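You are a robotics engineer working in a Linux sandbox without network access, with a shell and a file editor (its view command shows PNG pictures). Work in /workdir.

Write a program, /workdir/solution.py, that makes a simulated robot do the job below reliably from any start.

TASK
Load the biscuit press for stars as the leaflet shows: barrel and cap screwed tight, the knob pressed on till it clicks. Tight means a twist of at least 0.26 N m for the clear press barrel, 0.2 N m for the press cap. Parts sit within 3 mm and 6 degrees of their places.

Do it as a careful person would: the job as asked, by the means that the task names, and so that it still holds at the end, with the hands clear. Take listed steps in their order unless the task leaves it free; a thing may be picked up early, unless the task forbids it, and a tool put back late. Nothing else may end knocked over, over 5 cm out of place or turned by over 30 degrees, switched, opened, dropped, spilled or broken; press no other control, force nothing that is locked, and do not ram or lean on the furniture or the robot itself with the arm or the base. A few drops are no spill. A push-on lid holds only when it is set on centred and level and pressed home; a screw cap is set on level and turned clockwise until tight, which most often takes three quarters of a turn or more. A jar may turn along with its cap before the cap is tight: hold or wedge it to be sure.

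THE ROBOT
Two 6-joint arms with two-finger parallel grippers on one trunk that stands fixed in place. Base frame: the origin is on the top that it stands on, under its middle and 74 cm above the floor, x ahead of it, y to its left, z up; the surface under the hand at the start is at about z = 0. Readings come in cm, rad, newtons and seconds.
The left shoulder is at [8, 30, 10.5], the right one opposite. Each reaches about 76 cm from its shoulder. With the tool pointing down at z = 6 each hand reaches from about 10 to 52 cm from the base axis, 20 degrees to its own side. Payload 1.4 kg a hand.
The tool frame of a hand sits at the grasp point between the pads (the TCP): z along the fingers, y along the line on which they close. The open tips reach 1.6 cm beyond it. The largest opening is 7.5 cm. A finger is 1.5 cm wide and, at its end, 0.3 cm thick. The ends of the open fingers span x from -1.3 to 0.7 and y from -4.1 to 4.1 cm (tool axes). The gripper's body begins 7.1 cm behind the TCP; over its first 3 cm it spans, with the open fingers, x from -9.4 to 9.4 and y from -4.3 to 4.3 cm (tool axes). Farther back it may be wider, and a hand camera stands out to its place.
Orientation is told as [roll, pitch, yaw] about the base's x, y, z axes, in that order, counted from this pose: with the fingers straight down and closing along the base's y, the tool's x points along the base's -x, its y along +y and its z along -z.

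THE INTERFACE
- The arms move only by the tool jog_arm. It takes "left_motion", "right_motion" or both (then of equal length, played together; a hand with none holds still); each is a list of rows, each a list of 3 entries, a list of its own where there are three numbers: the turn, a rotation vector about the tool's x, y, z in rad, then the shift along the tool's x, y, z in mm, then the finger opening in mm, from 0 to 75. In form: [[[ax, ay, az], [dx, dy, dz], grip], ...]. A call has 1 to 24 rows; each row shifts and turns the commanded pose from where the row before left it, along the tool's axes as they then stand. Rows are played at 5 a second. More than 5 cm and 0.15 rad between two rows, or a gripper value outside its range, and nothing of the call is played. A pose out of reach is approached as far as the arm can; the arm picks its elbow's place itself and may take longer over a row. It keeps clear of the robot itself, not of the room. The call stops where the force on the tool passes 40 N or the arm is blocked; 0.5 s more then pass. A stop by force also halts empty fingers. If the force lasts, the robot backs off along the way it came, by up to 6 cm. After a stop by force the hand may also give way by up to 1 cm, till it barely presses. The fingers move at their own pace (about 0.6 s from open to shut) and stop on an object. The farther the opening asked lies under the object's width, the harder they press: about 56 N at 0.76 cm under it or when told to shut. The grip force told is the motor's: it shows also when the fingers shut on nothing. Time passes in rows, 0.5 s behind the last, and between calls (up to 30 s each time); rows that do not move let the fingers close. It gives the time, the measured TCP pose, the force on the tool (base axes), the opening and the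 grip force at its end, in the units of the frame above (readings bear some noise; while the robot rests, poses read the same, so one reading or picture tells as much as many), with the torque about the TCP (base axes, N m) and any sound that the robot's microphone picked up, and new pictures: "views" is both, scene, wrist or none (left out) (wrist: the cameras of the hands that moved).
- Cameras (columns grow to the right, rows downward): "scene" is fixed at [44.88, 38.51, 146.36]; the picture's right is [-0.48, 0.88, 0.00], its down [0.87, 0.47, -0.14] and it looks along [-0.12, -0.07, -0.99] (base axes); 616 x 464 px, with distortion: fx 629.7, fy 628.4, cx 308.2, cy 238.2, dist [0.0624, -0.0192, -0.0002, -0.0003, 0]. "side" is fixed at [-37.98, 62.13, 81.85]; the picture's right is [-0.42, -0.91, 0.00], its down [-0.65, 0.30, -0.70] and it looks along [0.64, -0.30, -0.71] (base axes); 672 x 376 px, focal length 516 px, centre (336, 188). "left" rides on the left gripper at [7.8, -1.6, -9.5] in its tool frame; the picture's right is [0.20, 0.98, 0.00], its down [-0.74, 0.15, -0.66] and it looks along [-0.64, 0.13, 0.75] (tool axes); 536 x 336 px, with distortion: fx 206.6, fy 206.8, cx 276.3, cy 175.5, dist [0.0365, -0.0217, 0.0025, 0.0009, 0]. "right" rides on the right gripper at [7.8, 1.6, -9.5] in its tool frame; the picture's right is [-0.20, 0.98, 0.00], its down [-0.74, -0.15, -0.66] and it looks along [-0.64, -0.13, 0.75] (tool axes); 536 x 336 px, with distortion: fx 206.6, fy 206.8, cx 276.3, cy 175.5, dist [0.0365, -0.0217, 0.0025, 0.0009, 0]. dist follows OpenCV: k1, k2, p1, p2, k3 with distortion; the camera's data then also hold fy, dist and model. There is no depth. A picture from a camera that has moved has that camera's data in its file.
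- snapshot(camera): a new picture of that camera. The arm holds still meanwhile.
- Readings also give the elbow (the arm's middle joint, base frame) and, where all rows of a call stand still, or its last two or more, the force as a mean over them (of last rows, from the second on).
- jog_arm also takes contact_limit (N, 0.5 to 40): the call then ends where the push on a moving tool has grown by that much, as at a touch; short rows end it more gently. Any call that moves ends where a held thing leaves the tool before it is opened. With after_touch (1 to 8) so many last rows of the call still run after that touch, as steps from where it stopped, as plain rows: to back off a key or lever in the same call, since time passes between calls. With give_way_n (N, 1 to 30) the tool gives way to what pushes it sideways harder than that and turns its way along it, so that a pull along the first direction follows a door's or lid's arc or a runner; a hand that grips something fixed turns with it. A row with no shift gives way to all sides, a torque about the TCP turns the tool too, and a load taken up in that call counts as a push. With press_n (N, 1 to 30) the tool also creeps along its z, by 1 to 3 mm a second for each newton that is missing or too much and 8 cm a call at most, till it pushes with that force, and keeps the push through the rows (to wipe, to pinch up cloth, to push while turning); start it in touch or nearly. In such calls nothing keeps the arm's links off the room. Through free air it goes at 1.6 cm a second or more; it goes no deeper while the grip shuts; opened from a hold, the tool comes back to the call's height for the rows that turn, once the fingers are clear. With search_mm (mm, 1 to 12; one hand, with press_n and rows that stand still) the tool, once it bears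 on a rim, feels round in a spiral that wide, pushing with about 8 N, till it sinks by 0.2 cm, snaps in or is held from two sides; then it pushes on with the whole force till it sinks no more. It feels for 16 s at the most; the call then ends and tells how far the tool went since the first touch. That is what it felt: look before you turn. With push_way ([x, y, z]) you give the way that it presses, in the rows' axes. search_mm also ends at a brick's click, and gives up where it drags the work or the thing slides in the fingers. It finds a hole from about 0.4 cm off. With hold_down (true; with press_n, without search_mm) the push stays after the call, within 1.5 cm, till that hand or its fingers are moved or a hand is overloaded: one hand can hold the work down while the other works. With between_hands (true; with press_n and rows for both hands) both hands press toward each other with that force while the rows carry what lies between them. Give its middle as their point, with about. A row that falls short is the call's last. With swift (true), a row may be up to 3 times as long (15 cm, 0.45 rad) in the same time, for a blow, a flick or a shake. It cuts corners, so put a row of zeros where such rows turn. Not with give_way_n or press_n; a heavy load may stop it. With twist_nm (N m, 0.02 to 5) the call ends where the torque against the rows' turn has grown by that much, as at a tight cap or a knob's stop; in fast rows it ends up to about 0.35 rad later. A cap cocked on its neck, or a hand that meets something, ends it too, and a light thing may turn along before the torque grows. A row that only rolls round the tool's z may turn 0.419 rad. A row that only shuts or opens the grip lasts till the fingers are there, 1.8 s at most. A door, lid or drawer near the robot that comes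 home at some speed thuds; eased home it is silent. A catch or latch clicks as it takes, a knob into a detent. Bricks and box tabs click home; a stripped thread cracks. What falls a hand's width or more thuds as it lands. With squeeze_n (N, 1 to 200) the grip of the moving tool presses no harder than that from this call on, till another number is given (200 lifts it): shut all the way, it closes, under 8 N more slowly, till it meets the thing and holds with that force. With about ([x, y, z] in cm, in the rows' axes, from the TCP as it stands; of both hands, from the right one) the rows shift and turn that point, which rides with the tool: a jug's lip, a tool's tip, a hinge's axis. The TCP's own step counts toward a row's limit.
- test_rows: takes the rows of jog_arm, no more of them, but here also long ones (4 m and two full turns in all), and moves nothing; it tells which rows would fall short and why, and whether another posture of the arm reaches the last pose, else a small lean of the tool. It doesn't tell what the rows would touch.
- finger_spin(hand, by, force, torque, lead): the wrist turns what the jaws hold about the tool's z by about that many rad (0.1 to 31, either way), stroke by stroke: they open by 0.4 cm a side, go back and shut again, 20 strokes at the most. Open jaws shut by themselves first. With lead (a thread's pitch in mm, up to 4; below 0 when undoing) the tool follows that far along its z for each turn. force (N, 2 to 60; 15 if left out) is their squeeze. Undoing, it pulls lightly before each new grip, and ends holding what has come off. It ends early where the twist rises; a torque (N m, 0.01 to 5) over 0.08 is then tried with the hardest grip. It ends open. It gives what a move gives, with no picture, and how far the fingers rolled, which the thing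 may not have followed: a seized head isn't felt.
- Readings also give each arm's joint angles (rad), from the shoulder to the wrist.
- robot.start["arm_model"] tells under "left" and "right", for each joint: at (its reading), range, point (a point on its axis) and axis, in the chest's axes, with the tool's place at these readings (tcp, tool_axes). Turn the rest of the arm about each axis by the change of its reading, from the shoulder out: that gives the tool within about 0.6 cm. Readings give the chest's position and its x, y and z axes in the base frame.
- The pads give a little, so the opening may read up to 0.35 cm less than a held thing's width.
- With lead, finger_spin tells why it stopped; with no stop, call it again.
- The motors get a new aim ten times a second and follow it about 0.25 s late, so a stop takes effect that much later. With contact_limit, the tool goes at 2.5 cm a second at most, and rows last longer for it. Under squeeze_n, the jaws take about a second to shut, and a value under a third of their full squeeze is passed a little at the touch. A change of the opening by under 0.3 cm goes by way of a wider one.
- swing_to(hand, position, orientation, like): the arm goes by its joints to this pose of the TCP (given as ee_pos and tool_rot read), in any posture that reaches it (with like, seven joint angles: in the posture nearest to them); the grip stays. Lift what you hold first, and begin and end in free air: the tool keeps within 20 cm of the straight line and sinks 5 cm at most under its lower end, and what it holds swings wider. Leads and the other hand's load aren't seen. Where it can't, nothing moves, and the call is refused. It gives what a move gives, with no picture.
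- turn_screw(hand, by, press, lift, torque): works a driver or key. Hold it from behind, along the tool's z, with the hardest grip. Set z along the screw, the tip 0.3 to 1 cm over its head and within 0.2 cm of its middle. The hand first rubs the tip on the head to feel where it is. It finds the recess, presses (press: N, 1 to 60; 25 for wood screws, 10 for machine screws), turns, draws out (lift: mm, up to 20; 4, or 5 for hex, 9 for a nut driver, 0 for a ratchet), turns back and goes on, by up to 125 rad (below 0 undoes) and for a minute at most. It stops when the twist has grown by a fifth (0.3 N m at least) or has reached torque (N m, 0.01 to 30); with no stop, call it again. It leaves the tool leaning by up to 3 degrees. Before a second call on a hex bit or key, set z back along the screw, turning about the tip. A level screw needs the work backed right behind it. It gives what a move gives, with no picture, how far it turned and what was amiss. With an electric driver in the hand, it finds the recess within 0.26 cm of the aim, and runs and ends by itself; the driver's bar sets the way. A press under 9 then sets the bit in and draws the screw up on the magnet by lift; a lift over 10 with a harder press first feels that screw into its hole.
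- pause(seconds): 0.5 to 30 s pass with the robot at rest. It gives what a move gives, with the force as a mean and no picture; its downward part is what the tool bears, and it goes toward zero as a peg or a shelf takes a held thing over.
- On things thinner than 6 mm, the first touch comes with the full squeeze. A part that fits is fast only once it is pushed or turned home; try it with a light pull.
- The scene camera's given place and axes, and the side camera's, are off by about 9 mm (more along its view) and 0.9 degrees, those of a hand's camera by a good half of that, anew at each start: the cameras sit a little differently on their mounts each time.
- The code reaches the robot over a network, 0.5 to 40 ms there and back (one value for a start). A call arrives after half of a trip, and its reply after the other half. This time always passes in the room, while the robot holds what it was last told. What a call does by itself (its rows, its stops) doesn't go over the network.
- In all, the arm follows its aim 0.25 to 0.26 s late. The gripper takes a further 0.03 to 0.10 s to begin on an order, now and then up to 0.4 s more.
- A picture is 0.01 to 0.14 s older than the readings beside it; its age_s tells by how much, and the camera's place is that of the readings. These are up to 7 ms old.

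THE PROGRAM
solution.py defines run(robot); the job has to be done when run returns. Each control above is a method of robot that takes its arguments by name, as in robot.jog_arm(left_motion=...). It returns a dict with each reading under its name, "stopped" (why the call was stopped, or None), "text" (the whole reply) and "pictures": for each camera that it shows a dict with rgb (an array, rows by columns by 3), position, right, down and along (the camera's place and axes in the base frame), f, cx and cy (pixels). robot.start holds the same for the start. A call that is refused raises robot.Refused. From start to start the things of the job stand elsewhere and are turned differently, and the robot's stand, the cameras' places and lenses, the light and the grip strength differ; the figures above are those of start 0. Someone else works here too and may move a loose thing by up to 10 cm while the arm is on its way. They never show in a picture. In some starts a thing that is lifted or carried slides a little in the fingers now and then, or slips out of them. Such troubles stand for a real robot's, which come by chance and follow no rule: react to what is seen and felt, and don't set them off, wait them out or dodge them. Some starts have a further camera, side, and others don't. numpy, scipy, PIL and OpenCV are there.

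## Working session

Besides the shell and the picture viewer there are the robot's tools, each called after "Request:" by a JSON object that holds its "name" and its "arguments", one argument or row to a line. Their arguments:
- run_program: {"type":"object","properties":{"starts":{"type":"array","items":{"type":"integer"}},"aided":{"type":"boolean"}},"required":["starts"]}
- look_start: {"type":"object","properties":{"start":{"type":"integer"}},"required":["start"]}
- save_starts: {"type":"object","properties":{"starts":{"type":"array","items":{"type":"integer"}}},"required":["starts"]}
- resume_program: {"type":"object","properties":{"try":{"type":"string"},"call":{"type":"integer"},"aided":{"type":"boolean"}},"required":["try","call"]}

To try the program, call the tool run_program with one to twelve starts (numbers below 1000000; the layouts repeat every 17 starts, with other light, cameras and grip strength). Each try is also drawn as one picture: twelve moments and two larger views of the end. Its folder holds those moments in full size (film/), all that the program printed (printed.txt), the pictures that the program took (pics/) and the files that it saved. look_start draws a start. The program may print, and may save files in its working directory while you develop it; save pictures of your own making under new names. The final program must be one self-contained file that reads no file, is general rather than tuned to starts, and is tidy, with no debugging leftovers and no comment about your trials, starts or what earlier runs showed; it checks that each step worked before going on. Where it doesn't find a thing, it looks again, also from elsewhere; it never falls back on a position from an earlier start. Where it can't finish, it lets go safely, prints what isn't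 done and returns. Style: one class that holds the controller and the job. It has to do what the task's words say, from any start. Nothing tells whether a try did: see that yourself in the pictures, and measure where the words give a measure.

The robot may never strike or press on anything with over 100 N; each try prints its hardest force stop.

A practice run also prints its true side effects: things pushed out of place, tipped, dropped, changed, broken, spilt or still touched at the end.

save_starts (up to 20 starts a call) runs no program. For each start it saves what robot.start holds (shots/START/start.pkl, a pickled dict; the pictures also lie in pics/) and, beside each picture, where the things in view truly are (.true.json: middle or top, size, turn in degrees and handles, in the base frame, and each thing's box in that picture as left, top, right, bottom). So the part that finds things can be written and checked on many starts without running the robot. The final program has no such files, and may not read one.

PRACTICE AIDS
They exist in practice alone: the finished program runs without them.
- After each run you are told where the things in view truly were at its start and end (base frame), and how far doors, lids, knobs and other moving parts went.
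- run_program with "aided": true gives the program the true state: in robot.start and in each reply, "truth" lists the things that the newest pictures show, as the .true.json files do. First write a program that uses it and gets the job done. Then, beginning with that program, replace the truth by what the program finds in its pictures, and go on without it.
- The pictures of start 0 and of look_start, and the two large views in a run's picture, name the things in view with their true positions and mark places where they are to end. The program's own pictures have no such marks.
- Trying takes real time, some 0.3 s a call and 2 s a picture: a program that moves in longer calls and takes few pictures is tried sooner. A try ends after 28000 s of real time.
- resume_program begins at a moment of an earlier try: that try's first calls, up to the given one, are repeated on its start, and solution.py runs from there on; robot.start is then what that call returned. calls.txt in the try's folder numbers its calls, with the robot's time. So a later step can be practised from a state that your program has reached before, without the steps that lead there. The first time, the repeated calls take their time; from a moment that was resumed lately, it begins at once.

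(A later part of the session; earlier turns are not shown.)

```bash
cd /workdir; ls; wc -l src/*.py tools/*.py exp5.py; cat src/a_head.py
```

```text
build.sh
exp1.py
exp2.py
exp3.py
exp4.py
exp5.py
out
pics
runs
shots
solution.py
src
start0
tools
  219 src/a_head.py
  290 src/b_vision.py
  206 src/c_motion.py
  133 src/d_skills.py
   75 tools/ba.py
   27 tools/cam.py
   22 tools/cover.py
   56 tools/dev.py
   47 tools/errm.py
   34 tools/fake.py
   53 tools/fing.py
   85 tools/fit.py
   20 tools/fric.py
   50 tools/kin.py
    9 tools/lay.py
   13 tools/mont.py
   29 tools/off1.py
   59 tools/pnp.py
   24 tools/see.py
    7 tools/sheet.py
   55 tools/shim.py
   23 exp5.py
 1536 total
"""Load the biscuit press for stars with the left arm, guided by its hand camera.

Every part is a body of revolution. Its outline is matched in the hand camera's pictures, and one Kalman
filter estimates from those matches both where the parts are and how the arm's readings differ from its true
pose. Lengths are in cm, angles in rad, poses are 4 x 4 matrices in the base frame.
"""
from types import SimpleNamespace as Record

import cv2
import numpy as np
from scipy.spatial.transform import Rotation

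DEG = np.pi / 180
X, Y, Z = np.eye(3)
DOWN = np.diag([-1.0, 1.0, -1.0])           # tool axes with the fingers straight down
JOINTS = [0, 1, 3, 4, 5, 6]                 # the third of the seven listed joints is fixed
FRICTION = np.array([5, 7.5, 8, 5, 5, 5]) * 1e-3    # how far each joint trails its command
LASH = np.array([1.6, 0, 0, 0, 1.4, 0]) * 1e-3      # and how far its link trails the joint

# Half sections (radius, height), outer side going up. A third entry marks a rounded corner.
DISC = [[(0, 0), (2.44, 0), (2.44, 0.38, 1), (0, 0.38)]]
PARTS = {
    'foot': ('red', [[(2.65, 0), (3.69, 0), (3.69, 0.47), (2.99, 0.47), (2.99, 3.2), (2.65, 3.2), (2.65, 1.6),
                      (1.87, 1.6), (1.87, 1.3), (2.65, 1.3)]]),
    'star disc': ('yellow', DISC),
    'ring': ('black', [[(2.14, 0, 1), (2.49, 0, 1), (2.49, 0.32, 1), (2.14, 0.32, 1)]]),
    'barrel': ('clear', [[(2.26, 0), (2.45, 0), (2.45, 0.7), (2.26, 0.7)], [(2.45, 0.8, 1), (2.45, 9.5, 1)],
                         [(2.26, 9.6), (2.56, 9.6), (2.56, 11), (2.26, 11)]]),
    'dough': ('yellow', [[(0, 0), (1.82, 0, 1), (2.05, 0.3, 1), (2.05, 8.7, 1), (1.82, 9, 1), (0, 9)]]),
    'plunger': ('white', [[(0, 0), (2.13, 0), (2.13, 1.1), (0.49, 1.1, 1), (0.49, 9.78, 1), (0.4, 9.87), (0, 9.87)]]),
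    'cap': ('red', [[(0.58, 0), (2.99, 0), (2.99, 1.7), (1.2, 1.7), (1.2, 2.75), (0.58, 2.75)]]),
    'sleeve': ('yellow', [[(0.6, 0), (1, 0), (1, 2.17), (0.6, 2.17)]]),
    'knob': ('black', [[(0, 0), (1.26, 0), (1.26, 1.98, 1), (1.97, 1.98, 1), (1.97, 2.82, 1), (1.8, 3.07, 1),
                        (1.1, 3.3, 1), (0, 3.4)]]),
    'ribbon disc': ('green', DISC),
    'clover disc': ('blue', DISC),
}

# One finger, with y counted from its inner face: the edges that the camera sees, and its bulk.
FINGER_EDGES = [((0.68, 2.2, -4.76), (0.68, 0.76, -1.33), 16), ((0.67, 0.71, -1.13), (0.66, 0.28, 1.33), 10),
                ((0.65, 0.25, 1.49), (0.53, 0.04, 1.57), 3), ((-1.44, 0.02, 0.47), (-3.8, 0.16, -2.13), 12)]
FINGER_BULK = [(0.7, 0, 1.6), (0.7, 0.3, 1.6), (-0.9, 0, 1.4), (0.7, 2.4, -5.2), (0.7, 2.6, -7.4), (0.7, 0, -7.4),
               (-4.8, 0, -3), (-6, 2.4, -5.2)]

# The filter's state: errors of the arm and of the camera's mount, then six numbers for each part.
OFFSET, PLAY, SAG, STAND, WRIST, MOUNT = (slice(a, b) for a, b in
                                          ((0, 6), (6, 12), (12, 18), (18, 24), (24, 30), (30, 36)))
ARM_SPREAD = np.r_[np.array([0.8, 1, 1, 3, 2, 2]) * DEG, [0.1 * DEG] * 6, 0, [0.4 * DEG] * 3, 0, 0,
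                   2, 2, 1, 0.5 * DEG, 1 * DEG, 0, [0.2] * 3, [0.5 * DEG] * 3, [0.55] * 3, [0.5 * DEG] * 3]
SEEN = 0.25                                 # the least evidence that counts as seeing a part

# Spheres (x, y, z, radius) that cover a finger, and the rest of the hand with its camera.
FINGER_SPHERES = np.array([(x, size, z, size) for z, far, size in
                           ((1.4, -0.9, 0.18), (0.5, -1.5, 0.24), (-0.8, -2.6, 0.35), (-2.3, -4, 0.6), (-4, -5.5, 1),
                            (-5.8, -7, 1.3)) for x in np.linspace(0.7 - size, far + size, 3)])
HAND_SPHERES = np.array([(x, y, -8.6, 1.6) for x in (-0.6, -3.1, -5.6, -8) for y in (-4.6, -2.3, 0, 2.3, 4.6)] +
                        [(-4.4, 0, -12, 3.6), (-4.4, 0, -16.5, 4), (8.2, -0.8, -10, 3), (5, -0.8, -12.5, 1.3),
                         (2, -0.8, -14, 1.3)])

# How each part is gripped: the height of the pads on it, its width there, and the tool's tilts that will do.
PAD = np.array([-0.2, 0, 0.6])
GRIPS = {'foot': (2.4, 6.0, (10, 20, 30)), 'star disc': (0.85, 4.9, (0, 8, 16)), 'ring': (0.85, 5.0, (0, 8, 16)),
         'barrel': (9.9, 5.1, (15, 20, 25)), 'dough': (8.8, 4.1, (18, 22, 26, 30)), 'plunger': (8.8, 1.0, (18, 22, 26, 30)),
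         'cap': (1.65, 6.0, (18, 21, 24, 27)), 'sleeve': (1.7, 2.0, (18, 21, 24, 27)), 'knob': (2.6, 3.95, (18, 22, 26, 30))}
HEADINGS = np.arange(-180, 180, 10) * DEG
# Where the hand looks from: distance and bearing from the arm's base, outward tilt and roll.
SURVEY = [(32, 0, 7, 0), (40, -8, 14, -30), (44, -20, 14, -30), (44, -12, 14, 30), (32, -3, 7, 80), (24, -20, 7, -20),
          (16, -15, 7, 30), (16, -40, 7, -30), (20, -58, 7, 60), (16, -75, 7, 50)]
STANDING = np.array([1, 1, 0.02, 0, 0, 0])  # the ways in which a standing part can be off


class Failed(Exception):
    """A step did not work."""


def norm(v):
    return np.linalg.norm(v, axis=-1)


def unit(v):
    return v / (norm(v)[..., None] + 1e-12)


def turn(vector):
    """Rotation matrices of rotation vectors."""
    vector = np.asarray(vector, float)
    k = np.cross(np.eye(3), vector[..., None, :])
    angle = norm(vector)[..., None, None] / np.pi
    return np.eye(3) + np.sinc(angle) * k + np.sinc(angle / 2) ** 2 / 2 * k @ k


def pose(position=(0, 0, 0), axes=np.eye(3)):
    out = np.zeros(np.broadcast_shapes(np.shape(position)[:-1], np.shape(axes)[:-2]) + (4, 4))
    out[..., :3, :3], out[..., :3, 3], out[..., 3, 3] = axes, position, 1
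    return out


def nudge(six):
    """The pose of a shift and a rotation vector."""
    return pose(six[..., :3], turn(six[..., 3:]))


def change(a, b):
    """The shift and rotation vector from pose a to pose b, in their common frame."""
    r = b[..., :3, :3] @ np.swapaxes(a[..., :3, :3], -1, -2)
    spin = Rotation.from_matrix(r.reshape(-1, 3, 3)).as_rotvec().reshape(r.shape[:-1])
    return np.concatenate([b[..., :3, 3] - a[..., :3, 3], spin], -1)


def apply(frame, points):
    """Points (n x 3) of a frame, or of each of a stack of frames, in the frame's parent."""
    return points @ np.swapaxes(frame[..., :3, :3], -1, -2) + frame[..., None, :3, 3]


def revolve(radius, height, angle):
    return np.stack(np.broadcast_arrays(radius * np.cos(angle), radius * np.sin(angle), height), -1)


def sample(image, pixels):
    """Values of an image at rows of sub-pixel places."""
    flat = pixels.reshape(-1, pixels.shape[-2], 2).astype(np.float32)
    blocks = [cv2.remap(image, flat[i:i + 30000], None, cv2.INTER_LINEAR, borderMode=cv2.BORDER_REPLICATE)
              for i in range(0, len(flat), 30000)]
    return np.concatenate(blocks).reshape(*pixels.shape[:-1], -1)


inverse = np.linalg.inv


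class BiscuitPress:
    """The controller of the left arm and the job that it does."""

    def __init__(self, robot):
        self.robot = robot
        start = robot.start
        model, chest = start['arm_model']['left'], np.array(start['chest position'])
        self.home = np.array(model['at'])[JOINTS]
        self.limits = np.array(model['range'])[JOINTS]
        self.pivots = np.array(model['point'])[JOINTS] + chest
        self.axes = unit(np.array(model['axis'])[JOINTS])
        self.home_tool = pose(model['tcp'] + chest, Rotation.from_matrix(np.transpose(model['tool_axes'])).as_matrix())
        self.base = self.pivots[0] * [1, 1, 0]

        self.parts = {name: self.make_part(name, slot) for slot, name in enumerate(PARTS)}
        spread = np.r_[ARM_SPREAD, np.zeros(6 * len(PARTS))]
        self.state, self.covariance = np.zeros(len(spread)), np.diag(spread ** 2)
        self.joints = np.array(start['left_joint angles'])[JOINTS]
        self.lash = np.zeros(6)
        self.read(start)
        self.aim, self.bias, self.opening = self.joints, np.zeros(6), 7.5
        # At the start the fingertips are where they are read, give or take little.
        tools = self.tool(self.joints, 1e-5 * np.eye(len(spread) + 1, len(spread), -1))
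        rates = (tools[1:, :3, 3] - tools[0, :3, 3]) / 1e-5
        self.covariance = self.fuse(rates @ rates.T / 0.2 ** 2, self.state, self.state)[1]

        lens = start['pictures']['left']
        self.focal, self.centre = np.array([lens['f'], lens.get('fy', lens['f'])]), np.array([lens['cx'], lens['cy']])
        self.distortion = lens.get('dist', [0] * 5)
        axes = Rotation.from_matrix(np.transpose([lens['right'], lens['down'], lens['along']])).as_matrix()
        self.mount = inverse(self.reading(self.joints)) @ pose(lens['position'], axes)
        self.views = []
        self.held = None
        self.leaflet = self.rest = None
        self.surveying = True

    # ------------------------------------------------------------------ the arm's geometry

    def links(self, joints):
        """How far each link has moved from its place in the arm model."""
        spin = turn(self.axes * (joints - self.home)[..., None])
        steps = pose(self.pivots - (spin @ self.pivots[..., None])[..., 0], spin)
        for j in range(1, 6):
            steps[..., j, :, :] = steps[..., j - 1, :, :] @ steps[..., j, :, :]
        return steps

    def reading(self, joints):
        """The tool's pose as the robot reads it at these joint angles."""
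        return self.links(joints)[..., 5, :, :] @ self.home_tool

    def skeleton(self, joints):
        """A point on each joint's axis, and the axes."""
        links = self.links(joints)
        return apply(links, self.pivots[:, None])[..., 0, :], (links[..., :3, :3] @ self.axes[..., None])[..., 0]

    def tool(self, joints=None, state=None):
        """The tool's true pose at these joint readings."""
        joints = self.joints if joints is None else joints
        state = self.state if state is None else state
        points, axes = self.skeleton(joints)
        weight = apply(self.reading(joints), np.array([[-4.4, 0, -12]]))
        load = (np.cross(weight - points, -Z) * axes).sum(-1) / 20 - [0, 1.3, 1, 0, 0, 0]
        bent = joints + state[..., OFFSET] + state[..., PLAY] + state[..., SAG] * load
        stand = pose(self.base) @ nudge(state[..., STAND]) @ pose(-self.base)
        return stand @ self.reading(bent) @ nudge(state[..., WRIST])

    def camera(self, joints, state=None):
        state = self.state if state is None else state
        return self.tool(joints, state) @ self.mount @ nudge(state[..., MOUNT])

    def solve(self, goal, guess=None):
        """Joint readings that put the tool truly at the goals, and how far they stay from the joints' ends."""
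        if guess is None:
            wrist = apply(goal, np.array([[-4.4, 0, -16.0]]))[..., 0, :] - self.base
            guess = np.zeros(goal.shape[:-2] + (6,)) + [0, 0.1, 1.5, 1.2, np.pi / 2, 0]
            guess[..., 0] = -np.arctan2(wrist[..., 1], wrist[..., 0])
            guess[..., 5] = (change(self.reading(guess), goal)[..., 3:] * self.axes[5]).sum(-1)
        joints, scale = np.zeros(goal.shape[:-2] + (6,)) + guess, np.array([0.05, 0.05, 0.05, 1, 1, 1])
        for _ in range(20):
            tool, (points, axes) = self.tool(joints), self.skeleton(joints)
            miss = change(tool, goal) * scale
            if np.abs(miss).max() < 1e-4:
                break
            rates = np.concatenate([np.cross(axes, tool[..., None, :3, 3] - points), axes], -1) * scale
            step = np.linalg.solve(rates @ np.swapaxes(rates, -1, -2) + 1e-4 * np.eye(6), rates @ miss[..., None])[..., 0]
            joints = joints + step / np.maximum(1, np.abs(step).max(-1, keepdims=True) / 0.5)
        joints = (joints + np.pi) % (2 * np.pi) - np.pi
        room = np.minimum(joints - self.limits[:, 0], self.limits[:, 1] - joints).min(-1)
        return joints, np.where(np.abs(miss).max(-1) < 2e-3, room, -1.0)
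```

```bash
cd /workdir; cat src/b_vision.py
```

```text
    # ------------------------------------------------------------------ the parts

    @staticmethod
    def make_part(name, slot):
        """Sample a part's section: its rims, its sides, its skin and a map of where it is solid."""
        colour, sections = PARTS[name]
        radius, height = (max(corner[k] for section in sections for corner in section) for k in (0, 1))
        solid = np.zeros((int(height * 50) + 10, int(radius * 50) + 10), np.uint8)
        rims, sides, skin, drums = [], [], [], []
        for section in sections:
            corners = np.array([corner[:2] for corner in section], float)
            along = np.roll(corners, -1, 0) - corners
            normals = unit(along)[:, ::-1] * [1, -1]
            filled = np.where(corners[:, :1] == 0, corners - [0.1, 0], corners)
            cv2.fillPoly(solid, [np.int32(np.round((filled * 50 + 4) * 16))], 1, shift=4)
            for i, corner in enumerate(corners):
                count = max(20, int(corner[0] * 28)) if corner[0] else 0
                rims += [(*corner, (k + 0.5) * 2 * np.pi / count, *normals[i - 1], *normals[i], len(section[i]) == 2)
                         for k in range(count)]
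                if along[i, 1] > 0 and corner[0] > 0:
                    drums.append((max(corner[0], corner[0] + along[i, 0]), corner[1], corner[1] + along[i, 1]))
                count = int(norm(along[i]) / 0.22)
                for k in range(count):
                    r, z = corner + along[i] * (k + 0.5) / count
                    if r and len(section) + i > 2:
                        sides.append((r, z, *normals[i]))
                        skin += [(r, z, (len(skin) + j) * 2.4, *normals[i]) for j in range(int(r * 6))]
        skin = np.array(skin)[np.linspace(0, len(skin) - 1, 120).astype(int)]
        first = len(ARM_SPREAD) + 6 * slot
        return Record(name=name, colour=colour, radius=radius, height=height, rims=np.array(rims).T,
                      sides=np.array(sides).T, skin=skin.T, solid=cv2.erode(solid, np.ones((3, 3))) > 0,
                      drums=drums, slot=slice(first, first + 6), rest=None, parent=None, misses=0)

    def known(self):
        return [part for part in self.parts.values() if part.rest is not None]

    def where(self, part, joints=None, state=None):
        """A part's pose: z along its axis, the origin in the middle of its lower end."""
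        state = self.state if state is None else state
        return self.frame_of(part.parent, joints, state) @ nudge(state[..., part.slot]) @ part.rest

    def frame_of(self, parent, joints=None, state=None):
        if parent == 'hand':
            return self.tool(joints, state)
        return self.where(self.parts[parent], joints, state) if parent else np.eye(4)

    def assume(self, part, local, spread, parent=None, pivot=None):
        """Take a part to be at a pose in its parent's frame, give or take a shift and a turn about the pivot."""
        pivot = local[:3, 3] if pivot is None else np.array(pivot, float)
        part.parent, part.rest, part.misses = parent, pose(-pivot) @ local, 0
        self.state[part.slot] = [*pivot, 0, 0, 0]
        self.covariance[part.slot] = self.covariance[:, part.slot] = 0
        self.doubt(part, spread)

    def doubt(self, part, spread):
        self.covariance[part.slot, part.slot] += np.diag(np.square(spread))

    @staticmethod
    def blocks(part, points, eye):
        """Whether the part lies on the way from each point to the eye, all in the part's frame."""
        ways, middle, size = unit(eye - points), Z * part.height / 2, np.hypot(part.radius, part.height / 2)
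        nearest = ((middle - points) * ways).sum(1)
        close = (norm(points + nearest[:, None] * ways - middle) < size) & (nearest > -size)
        steps = np.maximum(nearest[close, None] - size, 0.07) + np.arange(0, 2 * size, 0.1)
        trail = points[close, None] + steps[..., None] * ways[close, None]
        cells = np.int32(np.stack([trail[..., 2], np.hypot(trail[..., 0], trail[..., 1])], -1) * 50 + 4.5)
        cells = np.clip(cells, 0, np.array(part.solid.shape) - 1)
        close[close] = part.solid[cells[..., 0], cells[..., 1]].any(1)
        return close

    def outline(self, part, eye):
        """Points on the part's edges, their directions, and points on its skin, as seen from the eye."""
        out, bearing = np.hypot(eye[0], eye[1]), np.arctan2(eye[1], eye[0])

        def faces(r, z, angle, nr, nz):
            return nr * (out * np.cos(angle) - r) + nz * (eye[2] - z) > 0

        r, z, angle = part.rims[:3]
        before, after = faces(r, z, angle, *part.rims[3:5]), faces(r, z, angle, *part.rims[5:7])
        shown = (before != after) | (before & (part.rims[7] > 0))
        points = [revolve(r, z, bearing + angle)[shown]]
        along = [revolve(1, 0, bearing + angle + np.pi / 2)[shown]]
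        r, z, nr, nz = part.sides
        cosine = (nr * r + nz * (z - eye[2])) / (nr * out + 1e-9)
        shown = np.abs(cosine) < 1
        for side in (1, -1):
            angle = bearing + side * np.arccos(cosine[shown])
            points.append(revolve(r[shown], z[shown], angle))
            along.append(revolve(-nz[shown], nr[shown], angle))
        r, z, angle = part.skin[:3]
        skin = revolve(r, z, bearing + angle)[faces(*part.skin)]
        points, along = np.vstack(points), np.vstack(along)
        shown = ~self.blocks(part, points, eye)
        return points[shown], along[shown], skin[~self.blocks(part, skin, eye)]

    # ------------------------------------------------------------------ pictures

    def project(self, points):
        """Pixels of points in the camera's frame."""
        flat = points[..., :2] / np.maximum(points[..., 2:], 0.1)
        r2 = np.minimum(flat[..., :1] ** 2 + flat[..., 1:] ** 2, 3)
        k1, k2, p1, p2, k3 = self.distortion
        gain = 1 + r2 * (k1 + r2 * (k2 + r2 * k3)) + 2 * np.clip(flat @ [p2, p1], -1, 1)[..., None]
        return (flat * gain + r2 * [p2, p1]) * self.focal + self.centre

    def develop(self, picture):
        """Prepare a picture of the hand camera: its colours, and the direction of its edges, sharp and blurred."""
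        image = cv2.GaussianBlur(picture['rgb'].astype(np.float32), (0, 0), 0.7)
        dx, dy = (cv2.Sobel(image, -1, k, 1 - k, scale=0.125) for k in (1, 0))
        xx, xy, yy = (dx * dx).sum(2), (dx * dy).sum(2), (dy * dy).sum(2)
        grain = np.dstack([xx - yy, 2 * xy]) / (xx + yy + 40)[..., None]
        view = Record(joints=self.joints, width=self.width, image=image, grain=grain,
                      soft=cv2.GaussianBlur(grain, (0, 0), 2) * 1.5)
        self.mask_hand(view)
        return view

    def mask_hand(self, view):
        """Mark the pixels that the hand leaves free."""
        free = np.zeros(view.image.shape[:2], np.uint8)
        free[2:, 2:-2] = 1
        seen = inverse(self.mount @ nudge(self.state[MOUNT]))
        for side in (1, -1):
            corners = self.project(apply(seen, (np.array(FINGER_BULK) + Y * view.width / 2) * [1, side, 1]))
            cv2.fillConvexPoly(free, cv2.convexHull(np.int32(np.round(corners))), 0)
        free[int(self.project(apply(seen, np.array([[0.7, 0, -5.6]])))[0, 1]):] = 0
        view.free = cv2.erode(free, np.ones((5, 5))) > 0

    @staticmethod
    def unmasked(view, pixels):
        cells = np.int32(np.clip(pixels + 0.5, 0, np.array(view.free.shape[::-1]) - 1))
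        return view.free[cells[..., 1], cells[..., 0]]

    def sight(self, part, seen, view, others=()):
        """What a view should show of a part whose pose in the camera's frame is `seen`, in that frame."""
        points, along, skin = self.outline(part, inverse(seen)[:3, 3])
        stride = max(1, int(norm(seen[:3, 3]) / 18), len(points) // 200)
        points, along, skin = apply(seen, points[::stride]), along[::stride] @ seen[:3, :3].T, apply(seen, skin)
        both = np.vstack([points, skin])
        shown = self.unmasked(view, self.project(both))
        for other, placed in others:
            if other is not part and shown.any():
                back = inverse(placed)
                shown[shown] = ~self.blocks(other, apply(back, both[shown]), back[:3, 3])
        shown, skin = shown[:len(points)], skin[shown[len(points):]]
        return Record(points=points[shown], normals=self.normals(points[shown], along[shown]), skin=skin,
                      share=shown.mean() if len(shown) else 0, middle=apply(seen, Z[None] * part.height / 2)[0])

    def normals(self, points, along):
        return unit(self.project(points + 0.01 * along) - self.project(points))[:, ::-1] * [1, -1]

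    def finger_sight(self, view, seen):
        """The same for the fingers, given the tool's pose in the camera's frame."""
        points = np.vstack([np.linspace(a, b, count) for a, b, count in FINGER_EDGES]) + Y * view.width / 2
        along = np.vstack([[np.subtract(b, a)] * count for a, b, count in FINGER_EDGES])
        points = apply(seen, np.vstack([points, points * [1, -1, 1]]))
        along = np.vstack([along, along * [1, -1, 1]]) @ seen[:3, :3].T
        return Record(points=points, normals=self.normals(points, along), skin=points[:0], share=1, middle=seen[:3, 3])

    @staticmethod
    def coloured(values, colour):
        """How well pixel values fit a colour, from 0 to 1."""
        r, g, b = np.moveaxis(values + 8, -1, 0)
        margin = {'red': lambda: (r - np.maximum(g, b)) / r - 0.15,
                  'yellow': lambda: np.minimum((g - b) / r - 0.06, np.minimum(g / r - 0.55, 1.08 - g / r)),
                  'green': lambda: np.minimum((g - r) / g - 0.12, (g - b) / g - 0.03),
                  'blue': lambda: np.minimum((b - r) / b - 0.18, (b - g) / b - 0.05),
                  'black': lambda: (150 - np.maximum(r, b)) / 400,
                  'white': lambda: np.minimum(np.minimum(r, b) / 255 - 0.5, 0.3 - np.abs(r - b) / r),
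                  'clear': lambda: np.minimum(g / 255 - 0.15, 0.4 - np.abs(r - b) / r)}[colour]()
        return np.clip(margin / 0.08, 0, 1)

    def evidence(self, view, sight, colour, moves, soft=False):
        """How well a view bears out a sight, from 0 to 1, for each of some small moves about its middle."""
        def pixels(points, most):
            points = points[::1 + len(points) // most]
            return self.project(points + moves[:, None, :3] + np.cross(moves[:, None, 3:], points - sight.middle))

        nx, ny = sight.normals[::1 + len(sight.points) // 70].T
        grain = sample(view.soft if soft else view.grain, pixels(sight.points, 70))
        score = np.maximum((grain[..., 0] * (nx * nx - ny * ny) + grain[..., 1] * 2 * nx * ny).mean(1), 0)
        if len(sight.skin) > 3:
            score = score * self.coloured(sample(view.image, pixels(sight.skin, 24)), colour).mean(1)
        return score

    def lock_on(self, view, sight, colour, covariance):
        """The likeliest move of a sight within its uncertainty, and the evidence for it."""
        values, vectors = np.linalg.eigh(covariance)
        root = vectors * np.sqrt(np.maximum(values, 0))
        shift = self.project(sight.points + root.T[:, None, :3] + np.cross(root.T[:, None, 3:], sight.points - sight.middle))
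        blur = np.sqrt((norm(shift - self.project(sight.points)) ** 2).mean(1)) + 1e-6
        random, best, reach = np.random.default_rng(0), np.zeros((1, 6)), 1.5 * blur.max()
        while True:
            count = int(np.clip(30 * reach ** 2, 60, 2000))
            tries = best[np.arange(count) % len(best)] + random.normal(size=(count, 6)) * np.minimum(1.5, reach / blur)
            tries = np.vstack([best, tries])
            score = self.evidence(view, sight, colour, tries @ root.T, soft=reach > 2.5)
            order = np.argsort(0.006 * (tries ** 2).sum(1) - score)
            if reach < 0.7:
                return root @ tries[order[0]], score[order[0]]
            best, reach = tries[order[:5]], min(reach / 2, 3)

    @staticmethod
    def find_edges(view, pixels, normals, reach):
        """Along each normal: how far off the likeliest edge is, and its contrast (above 0 if it brightens)."""
        steps = np.arange(-reach - 0.75, reach + 0.8, 0.25)
        lines = pixels[:, None] + steps[:, None] * normals[:, None]
        profile = sum(sample(view.image, lines + k * normals[:, None, ::-1] * [1, -1]) for k in (-1, 0, 1)) / 3
        slope = profile[:, 4:] - profile[:, :-4]
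        contrast, steps = norm(slope), steps[2:-2]
        peaks = (contrast[:, 1:-1] >= contrast[:, :-2]) & (contrast[:, 1:-1] > contrast[:, 2:])
        merit = peaks * np.sqrt(contrast[:, 1:-1]) * np.exp(-(steps[1:-1] / reach) ** 2)
        row, at = np.arange(len(pixels)), merit.argmax(1) + 1
        a, b, c = contrast[row, at - 1], contrast[row, at], contrast[row, at + 1]
        offset = steps[at] + 0.125 * (a - c) / np.minimum(a - 2 * b + c, -1e-3)
        found = merit.max(1) > 0
        return offset * found, b * np.sign(slope[row, at].sum(1)) * found

    # ------------------------------------------------------------------ the filter

    def predict(self, view, state, names):
        """For the named parts and the fingers: their sights, and how these move with the state."""
        states = state + 1e-5 * np.eye(len(state) + 1, len(state), -1)
        tool = self.tool(view.joints, states)
        back = inverse(tool @ self.mount @ nudge(states[:, MOUNT]))
        seen = {part.name: back @ self.where(part, view.joints, states) for part in self.known()}
        others = [(self.parts[name], poses[0]) for name, poses in seen.items()]
        seen['fingers'], sights = back @ tool, {}
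        for name in names:
            poses = seen[name]
            sight = (self.finger_sight(view, poses[0]) if name == 'fingers' else
                     self.sight(self.parts[name], poses[0], view, others))
            if len(sight.points) >= 8:
                poses = poses @ pose(apply(inverse(poses[0]), sight.middle[None])[0])
                sight.rates = change(poses[0], poses[1:]).T / 1e-5
                sights[name] = sight
        return sights

    def measure(self, view, sights, reach, moves=None):
        """The information matrix and vector that the edges near some sights give about a change of the state."""
        matrix, vector = np.zeros_like(self.covariance), np.zeros_like(self.state)
        for name, sight in sights.items():
            move = moves[name] if moves else np.zeros(6)
            arms = sight.points - sight.middle
            points = sight.points + move[:3] + np.cross(move[3:], arms)
            pixels = self.project(points)
            offset, contrast = self.find_edges(view, pixels, sight.normals, reach)
            pull = np.stack([((self.project(points + 1e-3 * e) - pixels) * sight.normals).sum(1) for e in (X, Y, Z)], 1) / 1e-3
            rows = np.c_[pull, np.cross(arms, pull), np.sign(contrast)]     # the last column: bright sides bloom
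            weight = contrast ** 2 / (contrast ** 2 + 150) / (1 + (offset / (0.4 * reach)) ** 2) / 0.7 ** 2
            weight *= min(1, 120 / (weight.sum() + 1e-9))
            h, g = rows.T @ (rows * weight[:, None]), rows.T @ (weight * (offset + rows[:, :6] @ move))
            bloom = h[:6, 6] / (h[6, 6] + 1 / 0.25 ** 2)
            matrix += sight.rates.T @ (h[:6, :6] - np.outer(bloom, h[6, :6])) @ sight.rates
            vector += sight.rates.T @ (g[:6] - bloom * g[6])
        return matrix, vector

    def fuse(self, matrix, vector, around):
        """The state and covariance after a measurement that was taken around another state."""
        covariance = np.linalg.solve(np.eye(len(around)) + self.covariance @ matrix, self.covariance)
        covariance = (covariance + covariance.T) / 2
        return self.state + covariance @ (vector + matrix @ (around - self.state)), covariance

    def drift(self, moved):
        """The play in the joints changes as they move."""
        keep = np.ones(len(self.state))
        keep[PLAY] = np.exp(-np.abs(moved) / 0.03 - norm(moved) / 0.5)
        self.state[PLAY] -= self.lash
        self.state, self.covariance = self.state * keep, self.covariance * np.outer(keep, keep)
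        self.covariance[PLAY, PLAY] += np.diag((1 - keep[PLAY] ** 2) * ARM_SPREAD[PLAY] ** 2)
        self.lash = np.clip(self.lash - moved, -LASH, LASH)
        self.state[PLAY] += self.lash

    def track(self, view, fingers=False):
        """Match the known parts in a view and update the filter. Notes the evidence for each in the view."""
        names = [part.name for part in self.known()] + ['fingers'] * fingers
        sights, moves, view.shown = self.predict(view, self.state, names), {}, {}
        for name, sight in sights.items():
            colour = PARTS[name][0] if name in PARTS else None
            move, score = self.lock_on(view, sight, colour, sight.rates @ self.covariance @ sight.rates.T)
            view.shown[name] = Record(score=score, share=sight.share, distance=norm(sight.middle))
            if score > SEEN and sight.share > 0.2:
                moves[name] = move
        view.matched = list(moves)
        state, sights = self.state, {name: sights[name] for name in moves}
        for reach in (2.5, 2, 1.5):
            state, covariance = self.fuse(*self.measure(view, sights, reach, moves), state)
            sights, moves = self.predict(view, state, view.matched) if reach > 1.5 else None, None
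        self.state, self.covariance = state, covariance
        self.mask_hand(view)
```

```bash
cd /workdir; cat src/c_motion.py
```

```text
    # ------------------------------------------------------------------ moving

    def read(self, reply):
        joints = np.array(reply['left_joint angles'])[JOINTS]
        self.drift(joints - self.joints)
        self.joints, self.reply = joints, reply
        self.width = min(reply['left_grip_width'], 7.5)

    def rows(self, path, pace):
        """The rows that lead through some joint angles with the joints' friction allowed for, and their last aim."""
        path = np.vstack([self.joints, np.reshape(path, (-1, 6))])
        lag, aims = np.clip(self.aim - self.bias - self.joints, -FRICTION, FRICTION), [self.aim]
        for before, joints in zip(path, path[1:]):
            lag = np.clip(lag + 8 * (joints - before), -FRICTION, FRICTION)
            aims.append(np.clip(joints + lag + self.bias, self.limits[:, 0] + 0.004, self.limits[:, 1] - 0.004))
        dense = np.linspace(aims[:-1], aims[1:], 20, endpoint=False, axis=1).reshape(-1, 6)
        dense = np.vstack([dense, aims[-1]])
        poses = self.reading(dense)
        steps = change(poses[:-1], poses[1:])
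        progress = np.r_[0, np.cumsum(np.maximum(norm(steps[:, :3]) / pace, norm(steps[:, 3:]) / 0.135) + 1e-9)]
        marks = np.linspace(0, progress[-1], int(progress[-1]) + 2)
        poses = self.reading(np.stack([np.interp(marks, progress, column) for column in dense.T], 1))
        steps = change(np.eye(4), inverse(poses[:-1]) @ poses[1:])
        return [[step[3:].tolist(), (step[:3] * 10).tolist(), 10 * self.opening] for step in steps], aims[-1]

    def play(self, path=(), pace=3.5, look=False, **options):
        """Move through some joint angles, or only the fingers. Returns why the arm did not get there, if it didn't."""
        still = [[[0, 0, 0], [0, 0, 0], 10 * self.opening]]
        rows, aim = self.rows(path, pace) if len(path) else (still, self.aim)
        rows += still * look
        for first in range(0, len(rows), 24):
            views = {'views': 'wrist'} if look and first + 24 >= len(rows) else {}
            self.read(self.robot.jog_arm(left_motion=rows[first:first + 24], **views, **options))
            trouble = self.reply['stopped'] or ('out of reach' if 'out of reach' in self.reply['text'] else None)
            if trouble:
                break
        self.aim = aim
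        if trouble or 'press_n' in options:
            self.aim, self.bias = self.joints, np.zeros(6)
        if look:
            self.look(None if trouble else self.reply)
        return trouble

    def look(self, reply=None):
        """Take in a picture of the hand camera."""
        reply = reply or self.robot.snapshot(camera='left')
        view = self.develop(reply['pictures']['left'])
        if self.held:
            self.doubt(self.held, [0.02, 0.005, 0.02, 0.1 * DEG, 0.3 * DEG, 0.1 * DEG])
        bearing = max(norm(np.array(self.reply['left_ft_force'])) - 4, 0)     # a push bends the arm
        self.covariance[PLAY, PLAY] += np.eye(6) * (0.1 * DEG * bearing) ** 2
        self.track(view, fingers=self.surveying)
        self.views = self.views[-15:] + [view]
        return view

    def fingers(self, opening, **options):
        self.opening = float(np.clip(opening, 0, 7.5))
        return self.play(**options)

    def reach(self, goal, about=None):
        """Joint angles for poses of the tool, tilted outward about a point as far as the joints' ends demand."""
        about = goal[..., :3, 3] if about is None else about
        across = unit(np.cross(goal[..., :3, 3] - self.base, Z))
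        tilts = np.r_[0:8:1, 8:20:2, 20:50:4].reshape(-1, *[1] * across.ndim) * DEG
        joints, room = self.solve(pose(about, turn(across * tilts)) @ pose(-about) @ goal)
        first = (room > 0.015).argmax(0)
        return np.take_along_axis(joints, first[None, ..., None], 0)[0], room.max(0) > 0.015

    def glide(self, goal, pace=1.0, **options):
        """Move the tool straight to a pose."""
        start = self.tool()
        way = change(start, goal)
        steps = way * np.linspace(0, 1, 2 + int(max(norm(way[:3]) / 0.8, norm(way[3:]) / 0.1)))[1:, None]
        path, possible = self.reach(pose(start[:3, 3] + steps[:, :3], turn(steps[:, 3:]) @ start[:3, :3]))
        if not possible.all():
            raise Failed('a place is out of reach')
        return self.play(path, pace, **options)

    def trim(self, point, place):
        """The turns of the base, the shoulder and the wrist's pitch that take a point of the tool to a place."""
        at, (pivots, axes), turns = apply(self.tool(), point[None])[0], self.skeleton(self.joints), np.zeros(6)
        turns[[0, 1, 3]] = np.linalg.solve(np.cross(axes, at - pivots)[[0, 1, 3]].T, place - at)
        return turns

    def shift(self, turns, **options):
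        """Turn the joints a little, making up for what a load keeps them short of their aim."""
        excess = self.aim - self.bias - self.joints
        self.bias = self.bias + excess - np.clip(excess, -FRICTION, FRICTION)
        return self.play([self.joints + turns], **options)

    def settle(self, point, place, fine=0.0017, height=True):
        """Creep till a point of the tool is at a place, or would get there by the shoulder alone.

        Every joint that moves adds its own stick and slip, so only those move that have to."""
        for count in range(7):
            turns = self.trim(point, place)
            turns *= np.abs(turns) > [fine, 3 * fine if height else np.inf, 0, fine, 0, 0]
            if not turns.any():
                break
            self.shift(0.85 * turns)
        return count == 0

    # ------------------------------------------------------------------ keeping clear

    def spheres(self, joints, opening, load=None):
        """Spheres that cover the fingers, the hand, a load (points in the tool's frame) and the arm."""
        finger = FINGER_SPHERES + [0, opening / 2, 0, 0]
        load = np.zeros((0, 3)) if load is None else load
        hand = np.vstack([finger, finger * [1, -1, 1, 1], np.c_[load, np.full(len(load), 0.05)], HAND_SPHERES])
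        points, axes = self.skeleton(joints)
        arm = [points[..., j, :] + share * (points[..., j + 1, :] - points[..., j, :])
               for j, shares in ((1, (0.4, 0.6, 0.8)), (2, (0, 0.2, 0.4, 0.6, 0.8)), (3, (0, 1))) for share in shares]
        arm = np.stack(arm + [points[..., 4, :] + 3.5 * axes[..., 4, :]], -2)
        return np.concatenate([apply(self.tool(joints), hand[:, :3]), arm], -2), np.r_[hand[:, 3], [3.8] * arm.shape[-2]]

    @staticmethod
    def to_drum(points, radius, low, high):
        """Distance from points to an upright cylinder on the z axis."""
        out = np.maximum(np.hypot(points[..., 0], points[..., 1]) - radius, 0)
        return np.hypot(out, np.maximum(np.maximum(low - points[..., 2], points[..., 2] - high), 0))

    def to_part(self, part, points, placed=None):
        points = apply(inverse(self.where(part) if placed is None else placed), points)
        return np.min([self.to_drum(points, *drum) for drum in part.drums], 0)

    def to_room(self, points):
        """Distance from points to the trunk, the space behind it, the leaflet and the disc rest."""
        def to_box(frame, low, high):
            local = apply(inverse(frame), points)
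            return norm(np.maximum(np.maximum(low - local, local - high), 0))

        gaps = [self.to_drum(points, 6, 0, 9), self.to_drum(points, 3, 0, 150),
                to_box(np.eye(4), np.array([-99, -99, 0]), np.array([-14, 12, 15]))]
        if self.leaflet is not None:
            gaps.append(to_box(self.leaflet, np.array([-21, -30, 0]), np.array([21, 0, 32.6])))
        if self.rest is not None:
            gaps += [to_box(self.rest, np.array([-14.5, -3, 0]), np.array([14.5, 3, 0.7])),
                     to_box(self.rest, np.array([-14.5, -1.2, 0]), np.array([14.5, 1.2, 1.8]))]
        return np.min(gaps, 0)

    def clearance(self, joints, opening=None, load=None, skip=(), straddled=None):
        """The least gap between the arm with its load and everything else, at each set of joint angles."""
        centres, radii = self.spheres(joints, self.opening if opening is None else opening, load)
        fingers, loaded = 2 * len(FINGER_SPHERES), 2 * len(FINGER_SPHERES) + (0 if load is None else len(load))
        hand = slice(0, loaded + len(HAND_SPHERES))
        gaps = np.minimum(self.to_room(centres), centres[..., 2] + 3 * (np.arange(len(radii)) < loaded) * (straddled is not None))
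        shoulder, elbow = np.moveaxis(self.skeleton(joints)[0][..., None, 1:3, :], -2, 0)
        upper, own = unit(elbow - shoulder), centres[..., hand, :] - shoulder
        along = np.clip((own * upper).sum(-1), 0, 26)[..., None]
        gaps[..., hand] = np.min([gaps[..., hand], norm(own - along * upper) - 4,
                                  self.to_drum(centres[..., hand, :] - self.base, 5, 0, 14)], 0)
        for part in self.known():
            if part is not self.held and part.name not in skip and part.parent != getattr(self.held, 'name', ''):
                first = fingers if part is straddled else 0
                gaps[..., first:] = np.minimum(gaps[..., first:], self.to_part(part, centres[..., first:, :]))
        return np.minimum((gaps - radii).min(-1), 4)

    def load(self, part, local):
        """Points that cover a part which lies at a pose in the tool's frame."""
        angles = np.arange(8) * np.pi / 4
        return apply(local, np.vstack([revolve(radius, z, angles) for radius, low, high in part.drums
                                       for z in np.linspace(low, high, 1 + int((high - low + 1.5) / 2))]))

    def grasped(self):
        """The held part's pose in the tool's frame."""
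        return inverse(self.tool()) @ self.where(self.held)

    def column(self, joints):
        """Joint angles that raise the tool straight from a pose, and the heights that they reach."""
        start = self.tool(joints)
        rises = np.arange(0, max(2, 33 - start[2, 3]), 1.5)
        path, possible = self.reach(pose(rises[:, None] * Z) @ start)
        path[0], possible[0] = joints, True
        count = np.cumprod(possible).sum()
        return path[:count], start[2, 3] + rises[:count]

    def route(self, goal, straddled=None):
        """A clear path to some joint angles: up, across and down, no higher than need be."""
        load = self.load(self.held, self.grasped()) if self.held else None
        (up, up_heights), (down, down_heights) = self.column(self.joints), self.column(goal)
        gaps = [self.clearance(path, load=load, straddled=straddled) for path in (up, down)]
        gaps = [np.minimum.accumulate(np.where(gap > min(gap[0] - 0.15, 1.2), 4, gap)) for gap in gaps]
        best, widest = None, 0.3
        for height in np.arange(3, 34, 3):
            i, j = (max(np.searchsorted(heights, height) - 1, 0) for heights in (up_heights, down_heights))
            bends = [[]] + [[np.r_[share * up[i, 0] + (1 - share) * down[j, 0], 0.2, 1.2, 0.8, np.pi / 2,
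                                   (up[i, 5] + down[j, 5]) / 2]] for share in (0.5, 0.9, 0.1) if height > 30]
            for bend in bends:
                ends = np.array([up[i], *bend, down[j]])
                across = np.linspace(ends[:-1], ends[1:], 4 + int(np.abs(np.diff(ends, axis=0)).max() / 0.05), axis=1).reshape(-1, 6)
                gap = min(self.clearance(across, load=load).min(), gaps[0][i], gaps[1][j])
                if gap > widest:
                    best, widest = np.vstack([up[1:i + 1], across[1:], down[:j][::-1]]), gap
                if gap > 1.8:
                    return best
        if best is None:
            raise Failed('no clear way for the arm')
        return best

    def travel(self, goal, look=True, straddled=None):
        """Go to some joint angles by a clear path."""
        self.bias = np.clip(self.bias, -0.01, 0.01)
        trouble = self.play(self.route(goal, straddled), 3 if self.held else 4.5, look)
        if trouble and np.abs(self.joints - goal).max() > 0.08:
            raise Failed(f'the arm was held up ({trouble})')
```

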